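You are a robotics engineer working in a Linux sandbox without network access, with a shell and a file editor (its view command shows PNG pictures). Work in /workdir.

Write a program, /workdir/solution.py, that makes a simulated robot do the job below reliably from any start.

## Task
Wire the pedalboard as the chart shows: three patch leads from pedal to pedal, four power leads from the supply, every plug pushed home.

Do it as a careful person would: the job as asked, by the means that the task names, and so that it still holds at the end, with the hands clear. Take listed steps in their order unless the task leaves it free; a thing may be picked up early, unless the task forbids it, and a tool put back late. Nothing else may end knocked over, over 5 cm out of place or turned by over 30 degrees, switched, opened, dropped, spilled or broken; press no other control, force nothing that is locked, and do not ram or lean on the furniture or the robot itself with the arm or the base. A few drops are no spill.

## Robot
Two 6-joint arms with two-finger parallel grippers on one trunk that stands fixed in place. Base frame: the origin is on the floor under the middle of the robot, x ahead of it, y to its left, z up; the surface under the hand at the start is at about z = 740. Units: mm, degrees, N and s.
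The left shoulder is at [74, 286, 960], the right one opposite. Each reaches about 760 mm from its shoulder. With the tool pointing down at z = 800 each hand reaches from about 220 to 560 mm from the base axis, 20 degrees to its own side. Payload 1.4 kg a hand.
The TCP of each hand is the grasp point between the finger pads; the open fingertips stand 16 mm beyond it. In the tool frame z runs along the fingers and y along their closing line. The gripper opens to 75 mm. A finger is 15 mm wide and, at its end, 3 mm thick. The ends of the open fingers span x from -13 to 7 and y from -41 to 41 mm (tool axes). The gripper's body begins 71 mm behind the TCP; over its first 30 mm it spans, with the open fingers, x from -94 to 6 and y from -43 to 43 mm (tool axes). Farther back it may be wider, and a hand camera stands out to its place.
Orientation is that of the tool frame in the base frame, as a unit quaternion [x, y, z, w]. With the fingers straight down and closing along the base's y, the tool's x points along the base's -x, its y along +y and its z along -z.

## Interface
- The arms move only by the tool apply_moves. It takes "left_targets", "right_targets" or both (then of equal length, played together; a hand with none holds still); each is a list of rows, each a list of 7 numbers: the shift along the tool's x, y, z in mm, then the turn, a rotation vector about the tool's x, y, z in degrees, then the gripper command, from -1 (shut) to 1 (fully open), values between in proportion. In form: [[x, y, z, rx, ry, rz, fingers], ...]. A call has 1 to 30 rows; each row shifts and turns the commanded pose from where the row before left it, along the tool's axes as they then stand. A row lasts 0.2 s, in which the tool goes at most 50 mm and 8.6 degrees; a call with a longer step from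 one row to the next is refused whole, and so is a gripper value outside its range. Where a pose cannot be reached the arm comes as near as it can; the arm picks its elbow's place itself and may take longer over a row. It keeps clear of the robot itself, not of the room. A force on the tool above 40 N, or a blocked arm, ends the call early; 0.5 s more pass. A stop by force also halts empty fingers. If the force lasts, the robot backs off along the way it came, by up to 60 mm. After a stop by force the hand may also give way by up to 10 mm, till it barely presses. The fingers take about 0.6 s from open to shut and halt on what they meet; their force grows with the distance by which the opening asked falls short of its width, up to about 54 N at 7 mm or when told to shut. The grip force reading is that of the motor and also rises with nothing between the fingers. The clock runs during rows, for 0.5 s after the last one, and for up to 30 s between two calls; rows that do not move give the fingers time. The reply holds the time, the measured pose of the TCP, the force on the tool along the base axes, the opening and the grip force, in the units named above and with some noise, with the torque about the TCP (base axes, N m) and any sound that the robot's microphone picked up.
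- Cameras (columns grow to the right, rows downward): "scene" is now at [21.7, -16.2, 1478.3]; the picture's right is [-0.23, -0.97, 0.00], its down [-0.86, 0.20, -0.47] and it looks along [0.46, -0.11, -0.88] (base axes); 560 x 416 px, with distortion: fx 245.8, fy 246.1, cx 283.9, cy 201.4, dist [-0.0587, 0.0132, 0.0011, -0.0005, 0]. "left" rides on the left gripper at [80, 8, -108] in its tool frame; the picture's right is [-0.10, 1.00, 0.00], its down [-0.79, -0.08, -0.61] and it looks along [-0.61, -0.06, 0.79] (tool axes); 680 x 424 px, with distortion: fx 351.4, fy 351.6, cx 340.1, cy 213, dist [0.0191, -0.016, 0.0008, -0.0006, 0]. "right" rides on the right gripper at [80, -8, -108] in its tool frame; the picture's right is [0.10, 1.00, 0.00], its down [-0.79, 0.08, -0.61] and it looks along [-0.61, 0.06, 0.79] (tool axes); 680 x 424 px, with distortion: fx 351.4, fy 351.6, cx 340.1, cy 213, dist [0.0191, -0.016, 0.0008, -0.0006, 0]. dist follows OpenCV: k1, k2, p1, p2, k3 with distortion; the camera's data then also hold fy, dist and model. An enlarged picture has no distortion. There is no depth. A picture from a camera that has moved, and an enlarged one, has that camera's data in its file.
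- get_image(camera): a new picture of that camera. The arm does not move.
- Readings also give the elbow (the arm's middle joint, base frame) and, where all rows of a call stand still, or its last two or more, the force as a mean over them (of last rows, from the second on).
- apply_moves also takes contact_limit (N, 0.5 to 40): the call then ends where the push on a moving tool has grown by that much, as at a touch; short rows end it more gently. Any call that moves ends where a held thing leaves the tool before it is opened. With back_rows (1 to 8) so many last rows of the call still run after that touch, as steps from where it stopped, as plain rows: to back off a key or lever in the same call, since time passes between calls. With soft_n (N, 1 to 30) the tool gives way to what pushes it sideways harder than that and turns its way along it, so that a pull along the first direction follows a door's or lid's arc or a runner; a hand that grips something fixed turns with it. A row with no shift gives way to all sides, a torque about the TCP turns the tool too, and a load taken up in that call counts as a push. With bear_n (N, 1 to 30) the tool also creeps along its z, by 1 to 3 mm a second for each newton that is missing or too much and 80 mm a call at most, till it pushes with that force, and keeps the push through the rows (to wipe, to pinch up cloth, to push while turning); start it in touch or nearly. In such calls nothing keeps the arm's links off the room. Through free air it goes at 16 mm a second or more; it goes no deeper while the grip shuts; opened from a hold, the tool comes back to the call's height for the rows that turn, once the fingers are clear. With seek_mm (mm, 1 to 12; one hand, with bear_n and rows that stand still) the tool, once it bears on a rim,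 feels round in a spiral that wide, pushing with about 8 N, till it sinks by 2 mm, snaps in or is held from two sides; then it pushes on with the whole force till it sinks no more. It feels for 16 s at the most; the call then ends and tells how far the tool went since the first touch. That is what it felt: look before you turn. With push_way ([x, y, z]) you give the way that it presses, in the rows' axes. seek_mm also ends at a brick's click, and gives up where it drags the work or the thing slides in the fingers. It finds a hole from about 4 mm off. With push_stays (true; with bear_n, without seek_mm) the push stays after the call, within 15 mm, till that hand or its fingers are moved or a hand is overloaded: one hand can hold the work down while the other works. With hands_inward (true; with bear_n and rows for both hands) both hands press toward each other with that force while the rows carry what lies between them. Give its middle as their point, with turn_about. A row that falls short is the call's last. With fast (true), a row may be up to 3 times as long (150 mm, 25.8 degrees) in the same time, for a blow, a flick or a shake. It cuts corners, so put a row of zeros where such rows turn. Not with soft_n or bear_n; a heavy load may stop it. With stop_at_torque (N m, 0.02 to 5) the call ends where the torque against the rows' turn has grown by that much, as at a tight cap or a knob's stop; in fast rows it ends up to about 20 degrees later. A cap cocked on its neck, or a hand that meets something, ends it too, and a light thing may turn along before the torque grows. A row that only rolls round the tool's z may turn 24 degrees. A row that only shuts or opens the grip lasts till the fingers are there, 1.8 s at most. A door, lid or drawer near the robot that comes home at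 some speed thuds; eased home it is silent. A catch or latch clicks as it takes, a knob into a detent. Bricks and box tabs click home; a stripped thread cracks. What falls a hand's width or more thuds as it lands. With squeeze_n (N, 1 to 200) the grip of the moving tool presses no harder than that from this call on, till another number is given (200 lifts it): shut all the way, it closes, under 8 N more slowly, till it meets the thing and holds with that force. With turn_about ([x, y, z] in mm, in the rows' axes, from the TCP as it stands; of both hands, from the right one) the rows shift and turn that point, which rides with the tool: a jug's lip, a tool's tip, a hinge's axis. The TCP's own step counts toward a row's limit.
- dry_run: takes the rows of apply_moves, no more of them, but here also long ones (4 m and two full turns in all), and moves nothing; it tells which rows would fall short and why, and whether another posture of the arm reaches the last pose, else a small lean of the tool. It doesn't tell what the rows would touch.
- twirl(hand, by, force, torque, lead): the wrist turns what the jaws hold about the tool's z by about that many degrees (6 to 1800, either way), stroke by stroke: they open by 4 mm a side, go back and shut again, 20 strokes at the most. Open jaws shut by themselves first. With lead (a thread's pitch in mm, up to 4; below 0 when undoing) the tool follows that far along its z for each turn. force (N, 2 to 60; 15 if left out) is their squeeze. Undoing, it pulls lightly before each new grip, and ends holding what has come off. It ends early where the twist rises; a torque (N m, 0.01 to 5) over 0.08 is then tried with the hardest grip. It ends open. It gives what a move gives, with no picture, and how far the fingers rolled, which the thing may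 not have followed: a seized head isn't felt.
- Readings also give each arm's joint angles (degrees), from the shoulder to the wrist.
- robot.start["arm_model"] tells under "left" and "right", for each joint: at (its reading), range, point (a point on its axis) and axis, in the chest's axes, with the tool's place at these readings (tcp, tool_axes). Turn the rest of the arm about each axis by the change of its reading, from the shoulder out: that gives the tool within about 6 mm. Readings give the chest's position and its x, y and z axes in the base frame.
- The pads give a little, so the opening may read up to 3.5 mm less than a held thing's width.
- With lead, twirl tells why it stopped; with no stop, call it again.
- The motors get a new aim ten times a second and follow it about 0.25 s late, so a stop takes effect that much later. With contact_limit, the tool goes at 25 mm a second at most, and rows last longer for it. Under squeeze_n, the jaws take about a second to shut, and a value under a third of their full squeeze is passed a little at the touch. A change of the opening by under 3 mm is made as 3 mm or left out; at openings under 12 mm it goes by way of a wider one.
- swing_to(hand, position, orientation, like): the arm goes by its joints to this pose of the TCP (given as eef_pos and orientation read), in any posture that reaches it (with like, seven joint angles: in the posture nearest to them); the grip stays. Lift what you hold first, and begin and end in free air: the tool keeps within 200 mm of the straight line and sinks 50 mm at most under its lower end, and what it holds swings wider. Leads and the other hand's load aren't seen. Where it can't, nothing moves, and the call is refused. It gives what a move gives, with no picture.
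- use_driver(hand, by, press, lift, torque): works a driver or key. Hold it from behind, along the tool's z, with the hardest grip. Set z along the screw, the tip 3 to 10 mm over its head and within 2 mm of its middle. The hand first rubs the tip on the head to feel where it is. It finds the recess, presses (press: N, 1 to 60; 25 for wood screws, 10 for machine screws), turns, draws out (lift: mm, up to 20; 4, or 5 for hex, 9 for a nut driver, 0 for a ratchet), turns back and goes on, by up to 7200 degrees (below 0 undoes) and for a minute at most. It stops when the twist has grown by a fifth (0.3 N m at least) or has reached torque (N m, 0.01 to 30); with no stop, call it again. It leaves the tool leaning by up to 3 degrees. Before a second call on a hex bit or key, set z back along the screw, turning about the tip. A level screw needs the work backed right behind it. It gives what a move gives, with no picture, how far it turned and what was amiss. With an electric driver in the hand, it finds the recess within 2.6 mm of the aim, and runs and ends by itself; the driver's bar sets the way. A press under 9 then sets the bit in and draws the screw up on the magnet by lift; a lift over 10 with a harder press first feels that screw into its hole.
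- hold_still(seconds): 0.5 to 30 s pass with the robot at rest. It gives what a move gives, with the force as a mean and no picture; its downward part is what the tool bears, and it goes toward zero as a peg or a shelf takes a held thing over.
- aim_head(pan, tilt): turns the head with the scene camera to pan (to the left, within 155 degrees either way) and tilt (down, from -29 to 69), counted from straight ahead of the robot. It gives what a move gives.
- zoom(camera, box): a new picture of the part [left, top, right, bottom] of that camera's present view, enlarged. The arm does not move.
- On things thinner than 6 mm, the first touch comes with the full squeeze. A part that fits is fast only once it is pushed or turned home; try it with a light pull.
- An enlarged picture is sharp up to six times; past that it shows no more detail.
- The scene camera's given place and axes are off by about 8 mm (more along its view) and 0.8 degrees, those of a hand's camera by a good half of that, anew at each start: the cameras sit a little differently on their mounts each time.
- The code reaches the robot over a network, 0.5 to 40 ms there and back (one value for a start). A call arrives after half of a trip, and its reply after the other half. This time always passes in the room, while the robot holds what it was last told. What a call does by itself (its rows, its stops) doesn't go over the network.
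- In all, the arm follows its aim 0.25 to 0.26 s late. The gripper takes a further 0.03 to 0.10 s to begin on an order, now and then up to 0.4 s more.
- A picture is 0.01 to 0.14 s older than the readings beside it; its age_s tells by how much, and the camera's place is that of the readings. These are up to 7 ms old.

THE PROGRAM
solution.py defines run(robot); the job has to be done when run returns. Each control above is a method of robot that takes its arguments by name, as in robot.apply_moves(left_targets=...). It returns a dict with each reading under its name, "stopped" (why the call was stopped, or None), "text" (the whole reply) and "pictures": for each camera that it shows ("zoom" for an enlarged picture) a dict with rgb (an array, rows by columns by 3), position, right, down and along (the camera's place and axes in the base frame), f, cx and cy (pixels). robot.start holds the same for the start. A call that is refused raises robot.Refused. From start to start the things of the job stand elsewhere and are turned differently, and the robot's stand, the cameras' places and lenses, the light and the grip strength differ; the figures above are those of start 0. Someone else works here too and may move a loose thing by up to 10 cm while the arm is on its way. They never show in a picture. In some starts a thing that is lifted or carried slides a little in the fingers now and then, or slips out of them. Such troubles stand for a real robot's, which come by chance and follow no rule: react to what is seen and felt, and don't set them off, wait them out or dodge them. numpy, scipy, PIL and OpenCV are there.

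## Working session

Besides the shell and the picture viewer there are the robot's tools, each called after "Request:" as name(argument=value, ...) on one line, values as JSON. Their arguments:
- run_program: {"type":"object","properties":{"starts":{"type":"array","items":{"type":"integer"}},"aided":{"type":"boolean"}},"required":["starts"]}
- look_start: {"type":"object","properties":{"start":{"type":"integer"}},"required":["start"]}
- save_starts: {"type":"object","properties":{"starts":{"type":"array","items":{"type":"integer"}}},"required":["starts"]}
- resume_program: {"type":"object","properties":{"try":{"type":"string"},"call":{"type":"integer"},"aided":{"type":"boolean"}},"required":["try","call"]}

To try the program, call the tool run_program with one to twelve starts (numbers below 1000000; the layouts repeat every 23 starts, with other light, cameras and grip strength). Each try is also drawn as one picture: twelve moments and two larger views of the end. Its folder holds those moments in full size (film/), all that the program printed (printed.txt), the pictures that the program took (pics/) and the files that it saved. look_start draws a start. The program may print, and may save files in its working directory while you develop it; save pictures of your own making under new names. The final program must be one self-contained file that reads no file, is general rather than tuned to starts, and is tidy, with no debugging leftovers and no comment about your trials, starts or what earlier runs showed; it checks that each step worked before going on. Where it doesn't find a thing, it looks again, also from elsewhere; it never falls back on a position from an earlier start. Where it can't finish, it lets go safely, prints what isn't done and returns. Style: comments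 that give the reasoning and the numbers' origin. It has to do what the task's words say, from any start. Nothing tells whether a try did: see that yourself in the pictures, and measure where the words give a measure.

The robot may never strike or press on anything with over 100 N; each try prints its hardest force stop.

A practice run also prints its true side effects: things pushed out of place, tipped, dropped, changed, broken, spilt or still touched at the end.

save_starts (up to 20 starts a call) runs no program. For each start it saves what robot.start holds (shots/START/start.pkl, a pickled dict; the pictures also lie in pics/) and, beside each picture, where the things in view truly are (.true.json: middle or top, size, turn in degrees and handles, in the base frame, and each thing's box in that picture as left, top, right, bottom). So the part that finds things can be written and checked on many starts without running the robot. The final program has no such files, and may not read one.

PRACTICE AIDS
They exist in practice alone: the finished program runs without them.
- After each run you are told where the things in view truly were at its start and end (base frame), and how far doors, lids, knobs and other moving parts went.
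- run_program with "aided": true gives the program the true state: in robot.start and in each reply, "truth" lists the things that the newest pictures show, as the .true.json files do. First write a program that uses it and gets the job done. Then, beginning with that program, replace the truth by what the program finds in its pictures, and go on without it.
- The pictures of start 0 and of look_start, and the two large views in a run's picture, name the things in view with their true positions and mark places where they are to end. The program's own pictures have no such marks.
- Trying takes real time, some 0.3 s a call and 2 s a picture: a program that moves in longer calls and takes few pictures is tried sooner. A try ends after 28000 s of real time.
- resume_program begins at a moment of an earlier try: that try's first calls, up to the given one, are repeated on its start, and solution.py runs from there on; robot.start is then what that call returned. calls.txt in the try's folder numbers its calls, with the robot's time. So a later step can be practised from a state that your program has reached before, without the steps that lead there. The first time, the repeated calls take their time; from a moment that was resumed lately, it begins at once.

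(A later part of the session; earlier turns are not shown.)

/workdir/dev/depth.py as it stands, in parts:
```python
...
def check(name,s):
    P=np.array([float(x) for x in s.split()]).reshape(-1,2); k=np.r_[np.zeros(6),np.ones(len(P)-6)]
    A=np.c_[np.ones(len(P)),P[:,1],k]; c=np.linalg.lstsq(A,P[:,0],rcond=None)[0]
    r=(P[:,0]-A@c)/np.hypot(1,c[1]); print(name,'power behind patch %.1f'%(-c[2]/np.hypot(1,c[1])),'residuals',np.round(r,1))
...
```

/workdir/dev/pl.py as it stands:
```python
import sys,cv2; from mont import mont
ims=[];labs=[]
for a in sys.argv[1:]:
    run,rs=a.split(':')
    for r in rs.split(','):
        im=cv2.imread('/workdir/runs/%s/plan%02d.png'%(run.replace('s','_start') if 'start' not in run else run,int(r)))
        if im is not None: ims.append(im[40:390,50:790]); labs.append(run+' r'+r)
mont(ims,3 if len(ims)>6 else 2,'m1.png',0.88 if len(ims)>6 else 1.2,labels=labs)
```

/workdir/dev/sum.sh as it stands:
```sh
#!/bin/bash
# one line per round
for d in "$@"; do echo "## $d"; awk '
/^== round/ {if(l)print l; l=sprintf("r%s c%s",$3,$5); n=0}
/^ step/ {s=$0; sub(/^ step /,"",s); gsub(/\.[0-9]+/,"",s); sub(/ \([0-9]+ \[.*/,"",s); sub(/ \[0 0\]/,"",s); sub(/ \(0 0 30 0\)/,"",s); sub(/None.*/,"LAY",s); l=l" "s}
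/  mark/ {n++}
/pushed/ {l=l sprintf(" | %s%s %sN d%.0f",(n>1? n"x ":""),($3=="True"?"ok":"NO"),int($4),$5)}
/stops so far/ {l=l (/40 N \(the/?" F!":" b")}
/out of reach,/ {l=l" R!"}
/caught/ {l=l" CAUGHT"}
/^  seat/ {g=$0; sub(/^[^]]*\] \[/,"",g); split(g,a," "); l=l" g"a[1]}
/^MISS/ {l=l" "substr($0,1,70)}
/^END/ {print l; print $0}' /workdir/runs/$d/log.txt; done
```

```bash
cd /workdir/dev && python - <<'E'
from depth import check
for n,s in {219:'413 -23 410 -67 432 312 435 357 429 251 416 39 418 190 429 388 414 131 407 9',
220:'472 -51 472 -96 474 329 474 284 474 222 472 10 466 162 467 359 466 102 465 -21',
221:'549 319 546 274 520 -60 516 -104 541 213 525 1 522 63 507 -135 524 93 536 244',
222:'502 224 507 180 544 -154 549 -198 513 118 537 -92 491 253 513 57 520 -3 533 -124',
223:'413 194 417 149 447 -185 451 -229 422 88 441 -123 403 223 420 26 426 -33 437 -155',
224:'548 245 546 201 530 -135 528 -179 543 139 533 -73 532 78 542 276 524 -104 530 18',
225:'502 202 504 158 518 -178 520 -222 507 96 516 -116 502 35 493 232 510 -147 505 -25',
226:'479 254 476 210 452 -125 449 -169 472 148 457 -63 460 88 474 285 456 28 447 -94',
227:'507 231 506 186 503 -149 503 -194 506 124 504 -87 500 261 498 64 496 -118 497 3',
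228:'546 203 545 159 542 -177 542 -221 545 97 543 -115 537 36 538 234 536 -24 535 -146',
229:'505 267 500 223 464 -111 459 -155 493 161 471 -49 480 102 501 298 460 -79 473 42',
241:'502 127 510 83 568 -247 576 -291 521 22 557 -186 524 -39 490 156 556 -218 535 -98'}.items(): check(n,s)
E
for s in 223 227 241 224; do ./sum.sh 054_start$s; done
```

```text
219 power behind patch 7.5 residuals [ 0.3 -0.1 -0.3  0.1  0.3 -0.3  0.4 -0.2 -0.2 -0. ]
220 power behind patch 7.2 residuals [-0.1  0.2 -0.2  0.1  0.4 -0.4 -0.1 -0.2  0.3 -0.1]
221 power behind patch 7.4 residuals [-0.2  0.3  0.1 -0.5 -0.   0.4  0.   0.3 -0.3  0. ]
222 power behind patch 7.4 residuals [ 0.2  0.3  0.   0.1 -0.6 -0.1 -0.1  0.   0.3 -0.2]
223 power behind patch 7.3 residuals [ 0.2  0.2  0.1  0.2 -0.3 -0.3  0.2 -0.5  0.2  0.2]
224 power behind patch 7.6 residuals [-0.   0.1 -0.1  0.  -0.   0.  -0.5  0.1  0.1  0.3]
225 power behind patch 7.2 residuals [-0.   0.1 -0.4 -0.3  0.4  0.3 -0.  -0.5  0.1  0.4]
226 power behind patch 7.3 residuals [-0.2 -0.1 -0.2 -0.1  0.3  0.3 -0.1 -0.1  0.2 -0.1]
227 power behind patch 7.4 residuals [ 0.1 -0.5 -0.2  0.2  0.1  0.2  0.2  0.1 -0.1 -0.3]
228 power behind patch 7.6 residuals [ 0.3 -0.3 -0.3  0.   0.2  0.1  0.4 -0.4 -0.1  0. ]
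229 power behind patch 7.2 residuals [ 0.1 -0.1  0.1 -0.1 -0.4  0.4  0.3  0.1 -0.1 -0.2]
241 power behind patch 7.0 residuals [-0.2  0.1 -0.1  0.2  0.3 -0.3 -0.3  0.   0.1  0.2]
## 054_start223
r1 c27 14 orange [-193 -267] -93 right REVERB IN | ok 15N d31 g0.2
r2 c71 1 orange [-174 -141] 138 right (-8 0 20 0) DELAY OUT  | ok 13N d32 g0.2
r3 c115 18 orange [-172 307] 88 left (0 0 20 0) DRIVE OUT | ok 18N d34 g0.2
r4 c166 0 orange [-175 150] -142 left PHASE IN  | ok 13N d34 g0.1
r5 c213 17 blue [-227 -195] -90 left (-8 0 30 0) LAY
r6 c235 17 blue [-198 -192] -97 right (8 0 20 0) DELAY IN | ok 10N d31 g-0.4
r7 c281 16 blue [-227 81] 90 left TUG 81 (180 -25 30 0) LAY F! MISS stopped in row 1 (left hand): the force on the tool passed its li
r8 c296 17 blue [-234 80] 95 left TUG 96 (180 -25 30 0) LAY
r9 c315 19 blue [-241 78] 100 right TUG 96 (0 -25 30 0) LAY
r10 c335 21 blue [-246 78] 104 right TUG 96 (0 -25 30 0) LAY
r11 c354 23 blue [-249 78] 104 right TUG 96 (0 -25 30 0) LAY
r12 c373 25 blue [-248 78] 104 right TUG 96 (0 -25 30 0) LAY
r13 c393 27 blue [-249 79] 104 right TUG 96 (0 -25 30 0) LAY
r14 c413 29 blue [-241 80] 100 right TUG 96 (0 -25 30 0) LAY
r15 c432 31 blue [-247 79] 104 right TUG 96 (0 -25 30 0) LAY
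r16 c452 33 blue [-240 81] 100 right TUG 96 (0 -25 30 0) LAY
r17 c471 35 blue [-235 80] 96 right TUG 96 (0 -25 30 0) LAY
r18 c490 37 blue [-248 78] 104 right TUG 96 (0 -25 30 0) LAY
r19 c509 39 blue [-245 80] 104 right TUG 96 (0 -25 30 0) LAY
r20 c528 41 blue [-246 80] 104 right TUG 96 (0 -25 30 0) LAY
r21 c547 43 blue [-241 80] 100 right TUG 96 (0 -25 30 0) LAY
r22 c568 45 blue [-250 78] 106 right TUG 96 (0 -25 30 0) LAY
r23 c588 47 blue [-316 21] 152 right TUG 156 (-8 0 30 0) LAY
r24 c608 3 blue [-136 131] 79 right (0 0 30 2) PHASE OUT  | ok 10N d33 g0.4
r25 c650 3 black [-54 68] 81 right REVERB 9V | ok 10N d12 g0.1
r26 c700 2 black [-150 -82] 62 right supply 4  | ok 10N d11 g-0.1
r27 c740 6 white [-129 -324] -92 right DELAY 9V | ok 10N d10 g0.0
r28 c789 0 white [-171 -56] 105 right supply 3  | ok 10N d11 g-0.1
r29 c827 8 white [-30 315] 76 left (-8 0 30 0) PHASE 9V F! | ok 13N d10 g0.2
r30 c877 1 white [-182 38] -113 left supply 2  | ok 15N d11 g-0.6
r31 c917 g-0.4
r32 c923 8 black [-131 324] 93 left (-8 0 30 0) DRIVE 9V | ok 13N d12 g0.1
r33 c975 4 black [-150 73] -66 left [0 20] supply 1  | ok 15N d13 g0.5
r34 c1016 g-1.0 g0.0 g0.1 g0.6 g0.2 g0.1 g0.3 g0.1 g0.1 g0.2 g-0.2 g-0.2 g0.2 g0.0
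r35 c1050 g-0.1
r36 c1056
END calls 1056 t 1517.60 real 2693.02 cpu 137.10
## 054_start227
r1 c27 13 blue [-234 221] 88 left (0 0 20 0) PHASE OUT | ok 10N d34 g-0.0
r2 c70 6 blue [-259 -86] -104 left (0 0 30 2) DELAY IN  | NO 12N d23 g-10.1
r3 c111 g-10.0 | ok 15N d30 g0.4
r4 c135 9 orange [-206 -227] -88 right (8 0 20 0) REVERB IN | ok 10N d32 g-0.7
r5 c178 g-0.2
r6 c184 2 orange [-185 -164] 153 right (-8 0 20 2) DELAY OUT  | ok 15N d32 g0.2
r7 c230 9 orange [-199 259] 82 left DRIVE OUT | ok 10N d32 g0.0
r8 c273 6 orange [-185 166] -152 right (180 0 30 0) LAY
r9 c293 2 orange [-164 132] -133 left (0 0 20 2) PHASE IN  | ok 10N d33 g0.2
r10 c337 4 white [-140 -69] 79 right DELAY 9V | ok 10N d11 g0.0
r11 c382 0 white [-178 -58] 111 right supply 3  | ok 15N d11 g-0.5
r12 c425 g-0.7 | NO 15N d11 g0.2
r13 c447 6 white [-68 302] 83 left PHASE 9V | ok 10N d10 g0.2
r14 c496 0 white [-179 39] -111 left supply 2  | ok 13N d10 g0.1
r15 c535 6 black [-149 302] 86 left DRIVE 9V | ok 15N d12 g0.1
r16 c589 0 black [-188 93] -76 left supply 1  | ok 10N d12 g0.0
r17 c628 18 black [-56 -146] -89 left (0 25 30 0) [-43 25] supply 4 MISS stopped in row 3 (left hand): the held thing left the tool; the c
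r18 c649 22 black [-39 -152] -89 right TUG 105 (180 0 30 0) LAY
r19 c671 6 black [-69 32] 80 right [-17 -10] REVERB 9V | ok 10N d13 g0.2
r20 c726 4 black [-166 -128] 60 right [10 0] supply 4  | ok 15N d12 g-0.1
r21 c769 g0.2 g0.4 g0.3 g0.3 g0.1 g0.4 g0.3 g-0.1 g0.1 g0.8 g-0.2 g0.3 g-0.0 g0.2
r22 c803
END calls 803 t 1212.00 real 2603.76 cpu 126.35
## 054_start241
r1 c27 9 blue [-260 -88] -98 right (8 0 20 0) DELAY IN | ok 10N d32 g-0.0
r2 c70 2 blue [-212 135] 107 right PHASE OUT  | NO 12N d24 g-8.9
r3 c108 g-8.7 | ok 18N d30 g0.4
r4 c131 11 orange [-187 -101] -94 right (0 0 20 0) REVERB IN | ok 10N d32 g-0.3
r5 c175 8 orange [-185 -163] 150 right (180 0 30 0) LAY
r6 c195 2 orange [-147 -110] 120 right (-8 0 20 2) DELAY OUT  | ok 10N d34 g-0.3
r7 c241 12 orange [-117 183] -82 left PHASE IN | ok 10N d31 g0.2
r8 c286 14 orange [-183 221] 152 left (180 0 30 0) LAY
r9 c308 3 orange [-86 305] 88 left (0 0 20 2) DRIVE OUT  MISS a finger came down on something
r10 c324 6 orange [-86 305] 88 left (0 0 20 2) DRIVE OUT  MISS a finger came down on something
r11 c337 18 orange [-86 305] 88 left (0 0 20 2) DRIVE OUT  MISS a finger came down on something
r12 c350 23 orange [-80 308] 79 right TUG 51 LAY
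r13 c370 15 orange [-125 289] 112 left (180 0 30 0) LAY
r14 c388 28 orange [-110 306] 102 right TUG 81 LAY
r15 c407 18 orange [-136 266] 110 left (180 0 30 0) LAY
r16 c427 0 orange [-89 291] 79 left (0 0 20 0) DRIVE OUT  | ok 18N d36 g0.2
r17 c477 5 black [-133 -215] -100 right supply 4 | ok 10N d10 g0.0
r18 c526 0 black [-170 -188] -61 right REVERB 9V  | NO 18N d18 g-1.7
r19 c576 g-1.7 | ok 10N d10 g0.6
r20 c598 7 white [-137 -27] 73 right [-5 -8] DELAY 9V | ok 10N d8 g-0.0
r21 c644 0 white [-168 -44] 103 right supply 3  | ok 18N d11 g0.1
r22 c689 14 black [-96 65] -136 left (0 25 30 0) [8 -5] DRIVE 9V | ok 15N d10 g0.2
r23 c749 5 black [-136 86] -52 left [0 30] supply 1  | ok 10N d12 g0.3
r24 c789 16 white [48 362] 60 left (-8 0 30 0) PHASE 9V | ok 10N d12 g0.1
r25 c840 8 white [-183 79] -96 right (27 0 30 0) supply 2  | ok 13N d10 g-0.1
r26 c876 g0.0 g0.1 g0.3 g0.1 g0.3 g0.2 g0.3 g0.1 g0.1 g-0.2 g0.5 g0.1 g0.1 g0.2
r27 c910
END calls 910 t 1333.20 real 2919.96 cpu 115.45
## 054_start224
r1 c27 11 blue [-243 188] 91 left (0 0 20 0) PHASE OUT | ok 18N d33 g0.3
r2 c75 7 blue [-230 -108] -103 left LAY
r3 c96 14 blue [-123 -162] -87 right (8 0 20 2) DELAY IN  MISS the fingers closed at 9.3 mm, not on the plug alone
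r4 c110 14 blue [-120 -162] -81 right (0 0 20 2) DELAY IN  MISS the fingers closed at 21.7 mm, not on the plug alone
r5 c123 4 blue [-132 -171] -98 right (16 0 20 2) DELAY IN  | ok 10N d32 g-0.6
r6 c164 g0.0
r7 c170 12 orange [-215 -241] -98 right (16 0 20 0) REVERB IN | ok 13N d32 g0.1
r8 c212 2 orange [-184 -162] 152 right (-8 0 20 0) DELAY OUT  | ok 13N d33 g-0.1
r9 c258 12 orange [-240 315] 101 left (0 0 30 2) DRIVE OUT | ok 13N d32 g0.0
r10 c305 6 orange [-187 173] -155 left (180 0 30 0) LAY
r11 c326 0 orange [-145 111] -121 left (0 0 20 0) PHASE IN  | ok 13N d33 g0.2
r12 c376 4 black [-69 -37] -88 left DRIVE 9V | ok 15N d14 g0.1
r13 c430 3 black [-202 94] -91 left supply 1  | ok 10N d11 g0.1
r14 c472 5 black [-78 -235] -85 right [-8 -5] REVERB 9V | ok 15N d11 g-0.4
r15 c527 1 black [-178 -107] 64 right supply 4  | ok 10N d12 g-0.1
r16 c563 5 white [-137 136] -89 left PHASE 9V | ok 15N d8 g-0.2
r17 c612 0 white [-179 41] -110 left supply 2  | ok 10N d10 g0.2
r18 c653 6 white [-135 -47] 98 right [-0 -10] DELAY 9V | ok 15N d9 g-0.2
r19 c701 0 white [-173 -63] 107 right supply 3  | ok 10N d9 g-0.2
r20 c743 g0.2 g0.4 g0.2 g0.3 g0.4 g-0.0 g0.3 g0.1 g0.1 g0.2 g0.1 g0.2 g0.2 g0.0
r21 c777
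END calls 777 t 1146.30 real 2360.86 cpu 106.12
```

```bash
cd /workdir/dev && awk '/^== round 5 /,/^== round 10 /' ../runs/054_start223/log.txt | grep -E '^(==| lead| step|    or|MISS|  down|  grip|  caught|  !|  cable|  lags)' | cut -c1-200;  awk '/^== round 22 /,/^== round 25 /' ../runs/054_start223/log.txt | grep -E '^(==| lead| step|    or|MISS|  down|  grip|  caught|  !|  cable|  lags)' | cut -c1-200; python pl.py 054s223:5,6,7,8,9,14,22,23,24
```

```text
== round 5 call 213 t 337.50 real 603.93
 lead blue None 40 (([-227.0 -195.0] -90 1.19))
 lead white None 4 (([-130.0 -325.0] -92 1.16) ([-122.0 -107.0] 86 1.12))
 lead white None 7 (([-30.0 316.0] 76 1.18) ([-80.0 103.0] -102 1.14))
 lead black None 3 (([-105.0 21.0] -84 1.08) ([-131.0 325.0] 92 0.99))
 lead black None 8 (([-55.0 69.0] 82 1.05) ([-84.0 -235.0] -94 1.07))
 step 17.03 blue [-227.3 -195.2] -90.10 left (-8.00 0.00 30.00 0.00) [0.0 0.0] None ([-199.1 -185.2 -23.8] -98.10)
    or 17.10 blue [-227.3 -195.2] -90.10 right (180.00 -15.00 30.00 0.00) [0.0 0.0] None ([-197.2 -198.2 -21.6] 89.90)
    or 17.80 blue [-227.3 -195.2] -90.10 right (0.00 -15.00 20.00 0.00) [0.0 0.0] None ([-197.2 -183.7 -21.6] -90.10)
  down [-0.7 -0.6 0.2] (-1.40 1.80 1.00)
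  grip 12.10 [2.4 1.0 -0.1]
  lags (8 8)
  lags (4 3)
== round 6 call 235 t 372.10 real 642.71
 lead blue None 8 (([-199.0 -192.0] -97 1.19) ([-216.0 138.0] 97 0.83))
 lead white None 4 (([-130.0 -325.0] -92 1.16) ([-122.0 -107.0] 86 1.12))
 lead white None 7 (([-30.0 316.0] 76 1.19) ([-80.0 103.0] -102 1.14))
 lead black None 3 (([-105.0 21.0] -84 1.09) ([-131.0 325.0] 92 0.99))
 lead black None 8 (([-55.0 69.0] 83 1.05) ([-84.0 -235.0] -95 1.07))
 step 17.55 blue [-198.5 -192.4] -97.36 right (8.00 0.00 20.00 0.00) [0.0 0.0] DELAY IN (6 [-72.0 -196.0] [-209.4 91.6] 103.95)
    or 22.11 blue [-198.5 -192.4] -97.36 left (0.00 0.00 30.00 0.00) [0.0 0.0] DELAY IN (1 [-72.0 -176.0] [-211.8 110.5] 102.81)
    or 24.72 blue [-198.5 -192.4] -97.36 left (0.00 0.00 30.00 0.00) [0.0 0.0] PHASE OUT (2 [-72.0 106.0] [-214.4 122.5] 94.27)
  down [-0.4 0.1 -1.2] (-0.10 1.10 6.00)
  grip 12.10 [0.1 0.5 1.3]
  lags (3)
  lags (1 2 2 5 3 4 4)
  ! (heard: snap)
== round 7 call 281 t 438.20 real 775.13
 lead blue DELAY IN 50 ()
 lead white None 4 (([-122.0 -107.0] 86 1.16) ([-130.0 -325.0] -92 1.16))
 lead white None 7 (([-30.0 316.0] 76 1.18) ([-80.0 103.0] -102 1.15))
 lead black None 4 (([-105.0 21.0] -84 1.09) ([-131.0 325.0] 94 0.98))
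 lead black None 12 (([-55.0 69.0] 82 1.06) ([-84.0 -235.0] -95 1.08))
 step 16.97 blue [-227.2 81.4] 90.00 left TUG 81.00 (180.00 -25.00 30.00 0.00) [0.0 0.0] None ([-155.2 57.9 -20.6] -100.00)
    or 17.08 blue [-227.2 81.4] 90.00 right TUG 81.00 (0.00 -25.00 30.00 0.00) [0.0 0.0] None ([-157.5 45.1 -20.6] 80.00)
    or 17.52 blue [-242.7 79.8] 102.00 right TUG 96.00 (0.00 -25.00 30.00 0.00) [0.0 0.0] None ([-160.1 30.4 -20.6] 80.00)
  cable 0.00 -37.00 0.96
  down [-0.6 -1.8 -1.8] (-0.70 4.50 3.80)
  ! (stops so far: 1, the hardest at 40 N stopped in row 1 (left hand): the force on the tool passed its limit at 40 N (the readings are from after the stop); the commanded pose is now the measured on
MISS stopped in row 1 (left hand): the force on the tool passed its limit at 40 N (the readings are from after the stop); the commanded pose is now the measured one
== round 8 call 296 t 460.20 real 797.87
 lead blue DELAY IN 50 ()
 lead white None 3 (([-122.0 -107.0] 86 1.15) ([-130.0 -325.0] -92 1.16))
 lead white None 7 (([-30.0 316.0] 76 1.18) ([-80.0 103.0] -102 1.14))
 lead black None 3 (([-105.0 21.0] -84 1.10) ([-131.0 325.0] 92 1.01))
 lead black None 12 (([-55.0 69.0] 82 1.05) ([-84.0 -235.0] -95 1.07))
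 step 17.53 blue [-234.7 80.0] 95.34 left TUG 96.00 (180.00 -25.00 30.00 0.00) [0.0 0.0] None ([-157.8 43.2 -20.6] -100.00)
    or 17.53 blue [-234.7 80.0] 95.34 right TUG 96.00 (0.00 -25.00 30.00 0.00) [0.0 0.0] None ([-160.1 30.4 -20.6] 80.00)
    or 17.94 blue [-256.1 75.2] 109.33 right TUG 111.00 (0.00 -25.00 30.00 0.00) [0.0 0.0] None ([-162.7 15.6 -20.6] 80.00)
  cable 0.00 -39.00 0.98
  down [-0.2 -1.6 -1.8] (-0.40 0.70 5.10)
  grip 0.00 [-3.1 0.4 -1.1]
  lags (3 4)
  lags (2 4 3)
== round 9 call 315 t 487.70 real 826.36
 lead blue DELAY IN 50 ()
 lead white None 4 (([-122.0 -107.0] 86 1.16) ([-130.0 -325.0] -92 1.16))
 lead white None 6 (([-30.0 316.0] 76 1.19) ([-80.0 103.0] -102 1.15))
 lead black None 3 (([-105.0 21.0] -84 1.08) ([-131.0 325.0] 92 1.01))
 lead black None 12 (([-55.0 69.0] 82 1.04) ([-84.0 -235.0] -95 1.08))
 step 19.59 blue [-241.4 78.7] 100.00 right TUG 96.00 (0.00 -25.00 30.00 0.00) [0.0 0.0] None ([-160.1 30.4 -20.6] 80.00)
    or 19.66 blue [-241.4 78.7] 100.00 left TUG 96.00 (180.00 -25.00 30.00 0.00) [0.0 0.0] None ([-157.8 43.2 -20.6] -100.00)
    or 19.95 blue [-260.1 73.3] 112.01 right TUG 111.00 (0.00 -25.00 30.00 0.00) [0.0 0.0] None ([-162.7 15.6 -20.6] 80.00)
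  cable 0.00 -35.00 0.96
  down [-0.4 0.3 -2.4] (1.40 -0.40 5.90)
  grip 0.00 [2.3 -1.4 -1.7]
  lags (3 3)
  lags (3 4 3)
== round 10 call 335 t 516.00 real 859.31
== round 22 call 568 t 850.90 real 1203.81
 lead blue DELAY IN 50 ()
 lead white None 4 (([-130.0 -325.0] -92 1.16) ([-122.0 -107.0] 86 1.15))
 lead white None 6 (([-30.0 316.0] 76 1.18) ([-80.0 103.0] -102 1.15))
 lead black None 3 (([-105.0 21.0] -84 1.10) ([-131.0 325.0] 93 1.00))
 lead black None 12 (([-55.0 69.0] 82 1.06) ([-84.0 -235.0] -95 1.07))
 step 45.66 blue [-250.1 78.8] 106.00 right TUG 96.00 (0.00 -25.00 30.00 0.00) [0.0 0.0] None ([-160.1 30.4 -20.6] 80.00)
    or 45.97 blue [-262.9 74.0] 114.67 right TUG 111.00 (0.00 -25.00 30.00 0.00) [0.0 0.0] None ([-162.7 15.6 -20.6] 80.00)
    or 45.98 blue [-284.6 60.6] 128.67 right TUG 126.00 (180.00 0.00 -20.00 0.00) [0.0 0.0] None ([-100.4 25.3 -23.8] -80.00)
  cable 0.00 -35.00 0.95
  down [-1.2 2.4 -2.5] (-0.60 -0.50 4.90)
  grip 0.00 [2.2 -0.4 -1.6]
  lags (3 4)
  lags (3 4 3)
== round 23 call 588 t 879.50 real 1232.66
 lead blue DELAY IN 50 ()
 lead white None 4 (([-130.0 -325.0] -92 1.16) ([-122.0 -107.0] 86 1.14))
 lead white None 6 (([-30.0 316.0] 76 1.18) ([-80.0 103.0] -102 1.14))
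 lead black None 4 (([-105.0 21.0] -84 1.09) ([-131.0 325.0] 94 0.99))
 lead black None 12 (([-55.0 69.0] 82 1.06) ([-84.0 -234.0] -95 1.08))
 step 47.91 blue [-316.2 21.4] 152.67 right TUG 156.00 (-8.00 0.00 30.00 0.00) [0.0 0.0] None ([-175.8 -27.7 -23.8] 72.00)
    or 48.14 blue [-296.4 49.6] 136.67 right TUG 126.00 (180.00 0.00 -20.00 0.00) [0.0 0.0] None ([-100.4 25.3 -23.8] -80.00)
    or 48.25 blue [-271.1 69.2] 118.67 right TUG 111.00 (0.00 -25.00 30.00 0.00) [0.0 0.0] None ([-162.7 15.6 -20.6] 80.00)
  cable 0.00 -25.00 0.98
  down [0.6 -0.3 1.2] (-0.40 -0.10 0.60)
  grip 3.10 [-1.2 -1.6 -5.8]
  lags (4 4)
  lags (4 4 2)
== round 24 call 608 t 912.90 real 1280.43
 lead blue DELAY IN 4 (([-136.0 131.0] 80 1.18))
 lead white None 3 (([-130.0 -325.0] -92 1.16) ([-122.0 -107.0] 87 1.13))
 lead white None 7 (([-30.0 316.0] 76 1.18) ([-80.0 103.0] -102 1.15))
 lead black None 3 (([-105.0 21.0] -84 1.11) ([-131.0 325.0] 93 1.02))
 lead black None 12 (([-55.0 69.0] 82 1.05) ([-84.0 -235.0] -95 1.08))
 step 3.44 blue [-136.3 131.4] 79.73 right (0.00 0.00 30.00 2.50) [0.0 0.0] PHASE OUT 
    or 4.02 blue [-136.3 131.4] 79.73 left (-16.00 0.00 20.00 2.50) [0.0 0.0] PHASE OUT 
  down [0.5 0.3 0.9] (-0.90 -0.50 -0.20)
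  grip 12.10 [-0.2 -0.5 -0.7]
  lags (7)
  lags (6 2 3 3)
  ! (heard: snap)
== round 25 call 650 t 967.50 real 1388.50
```

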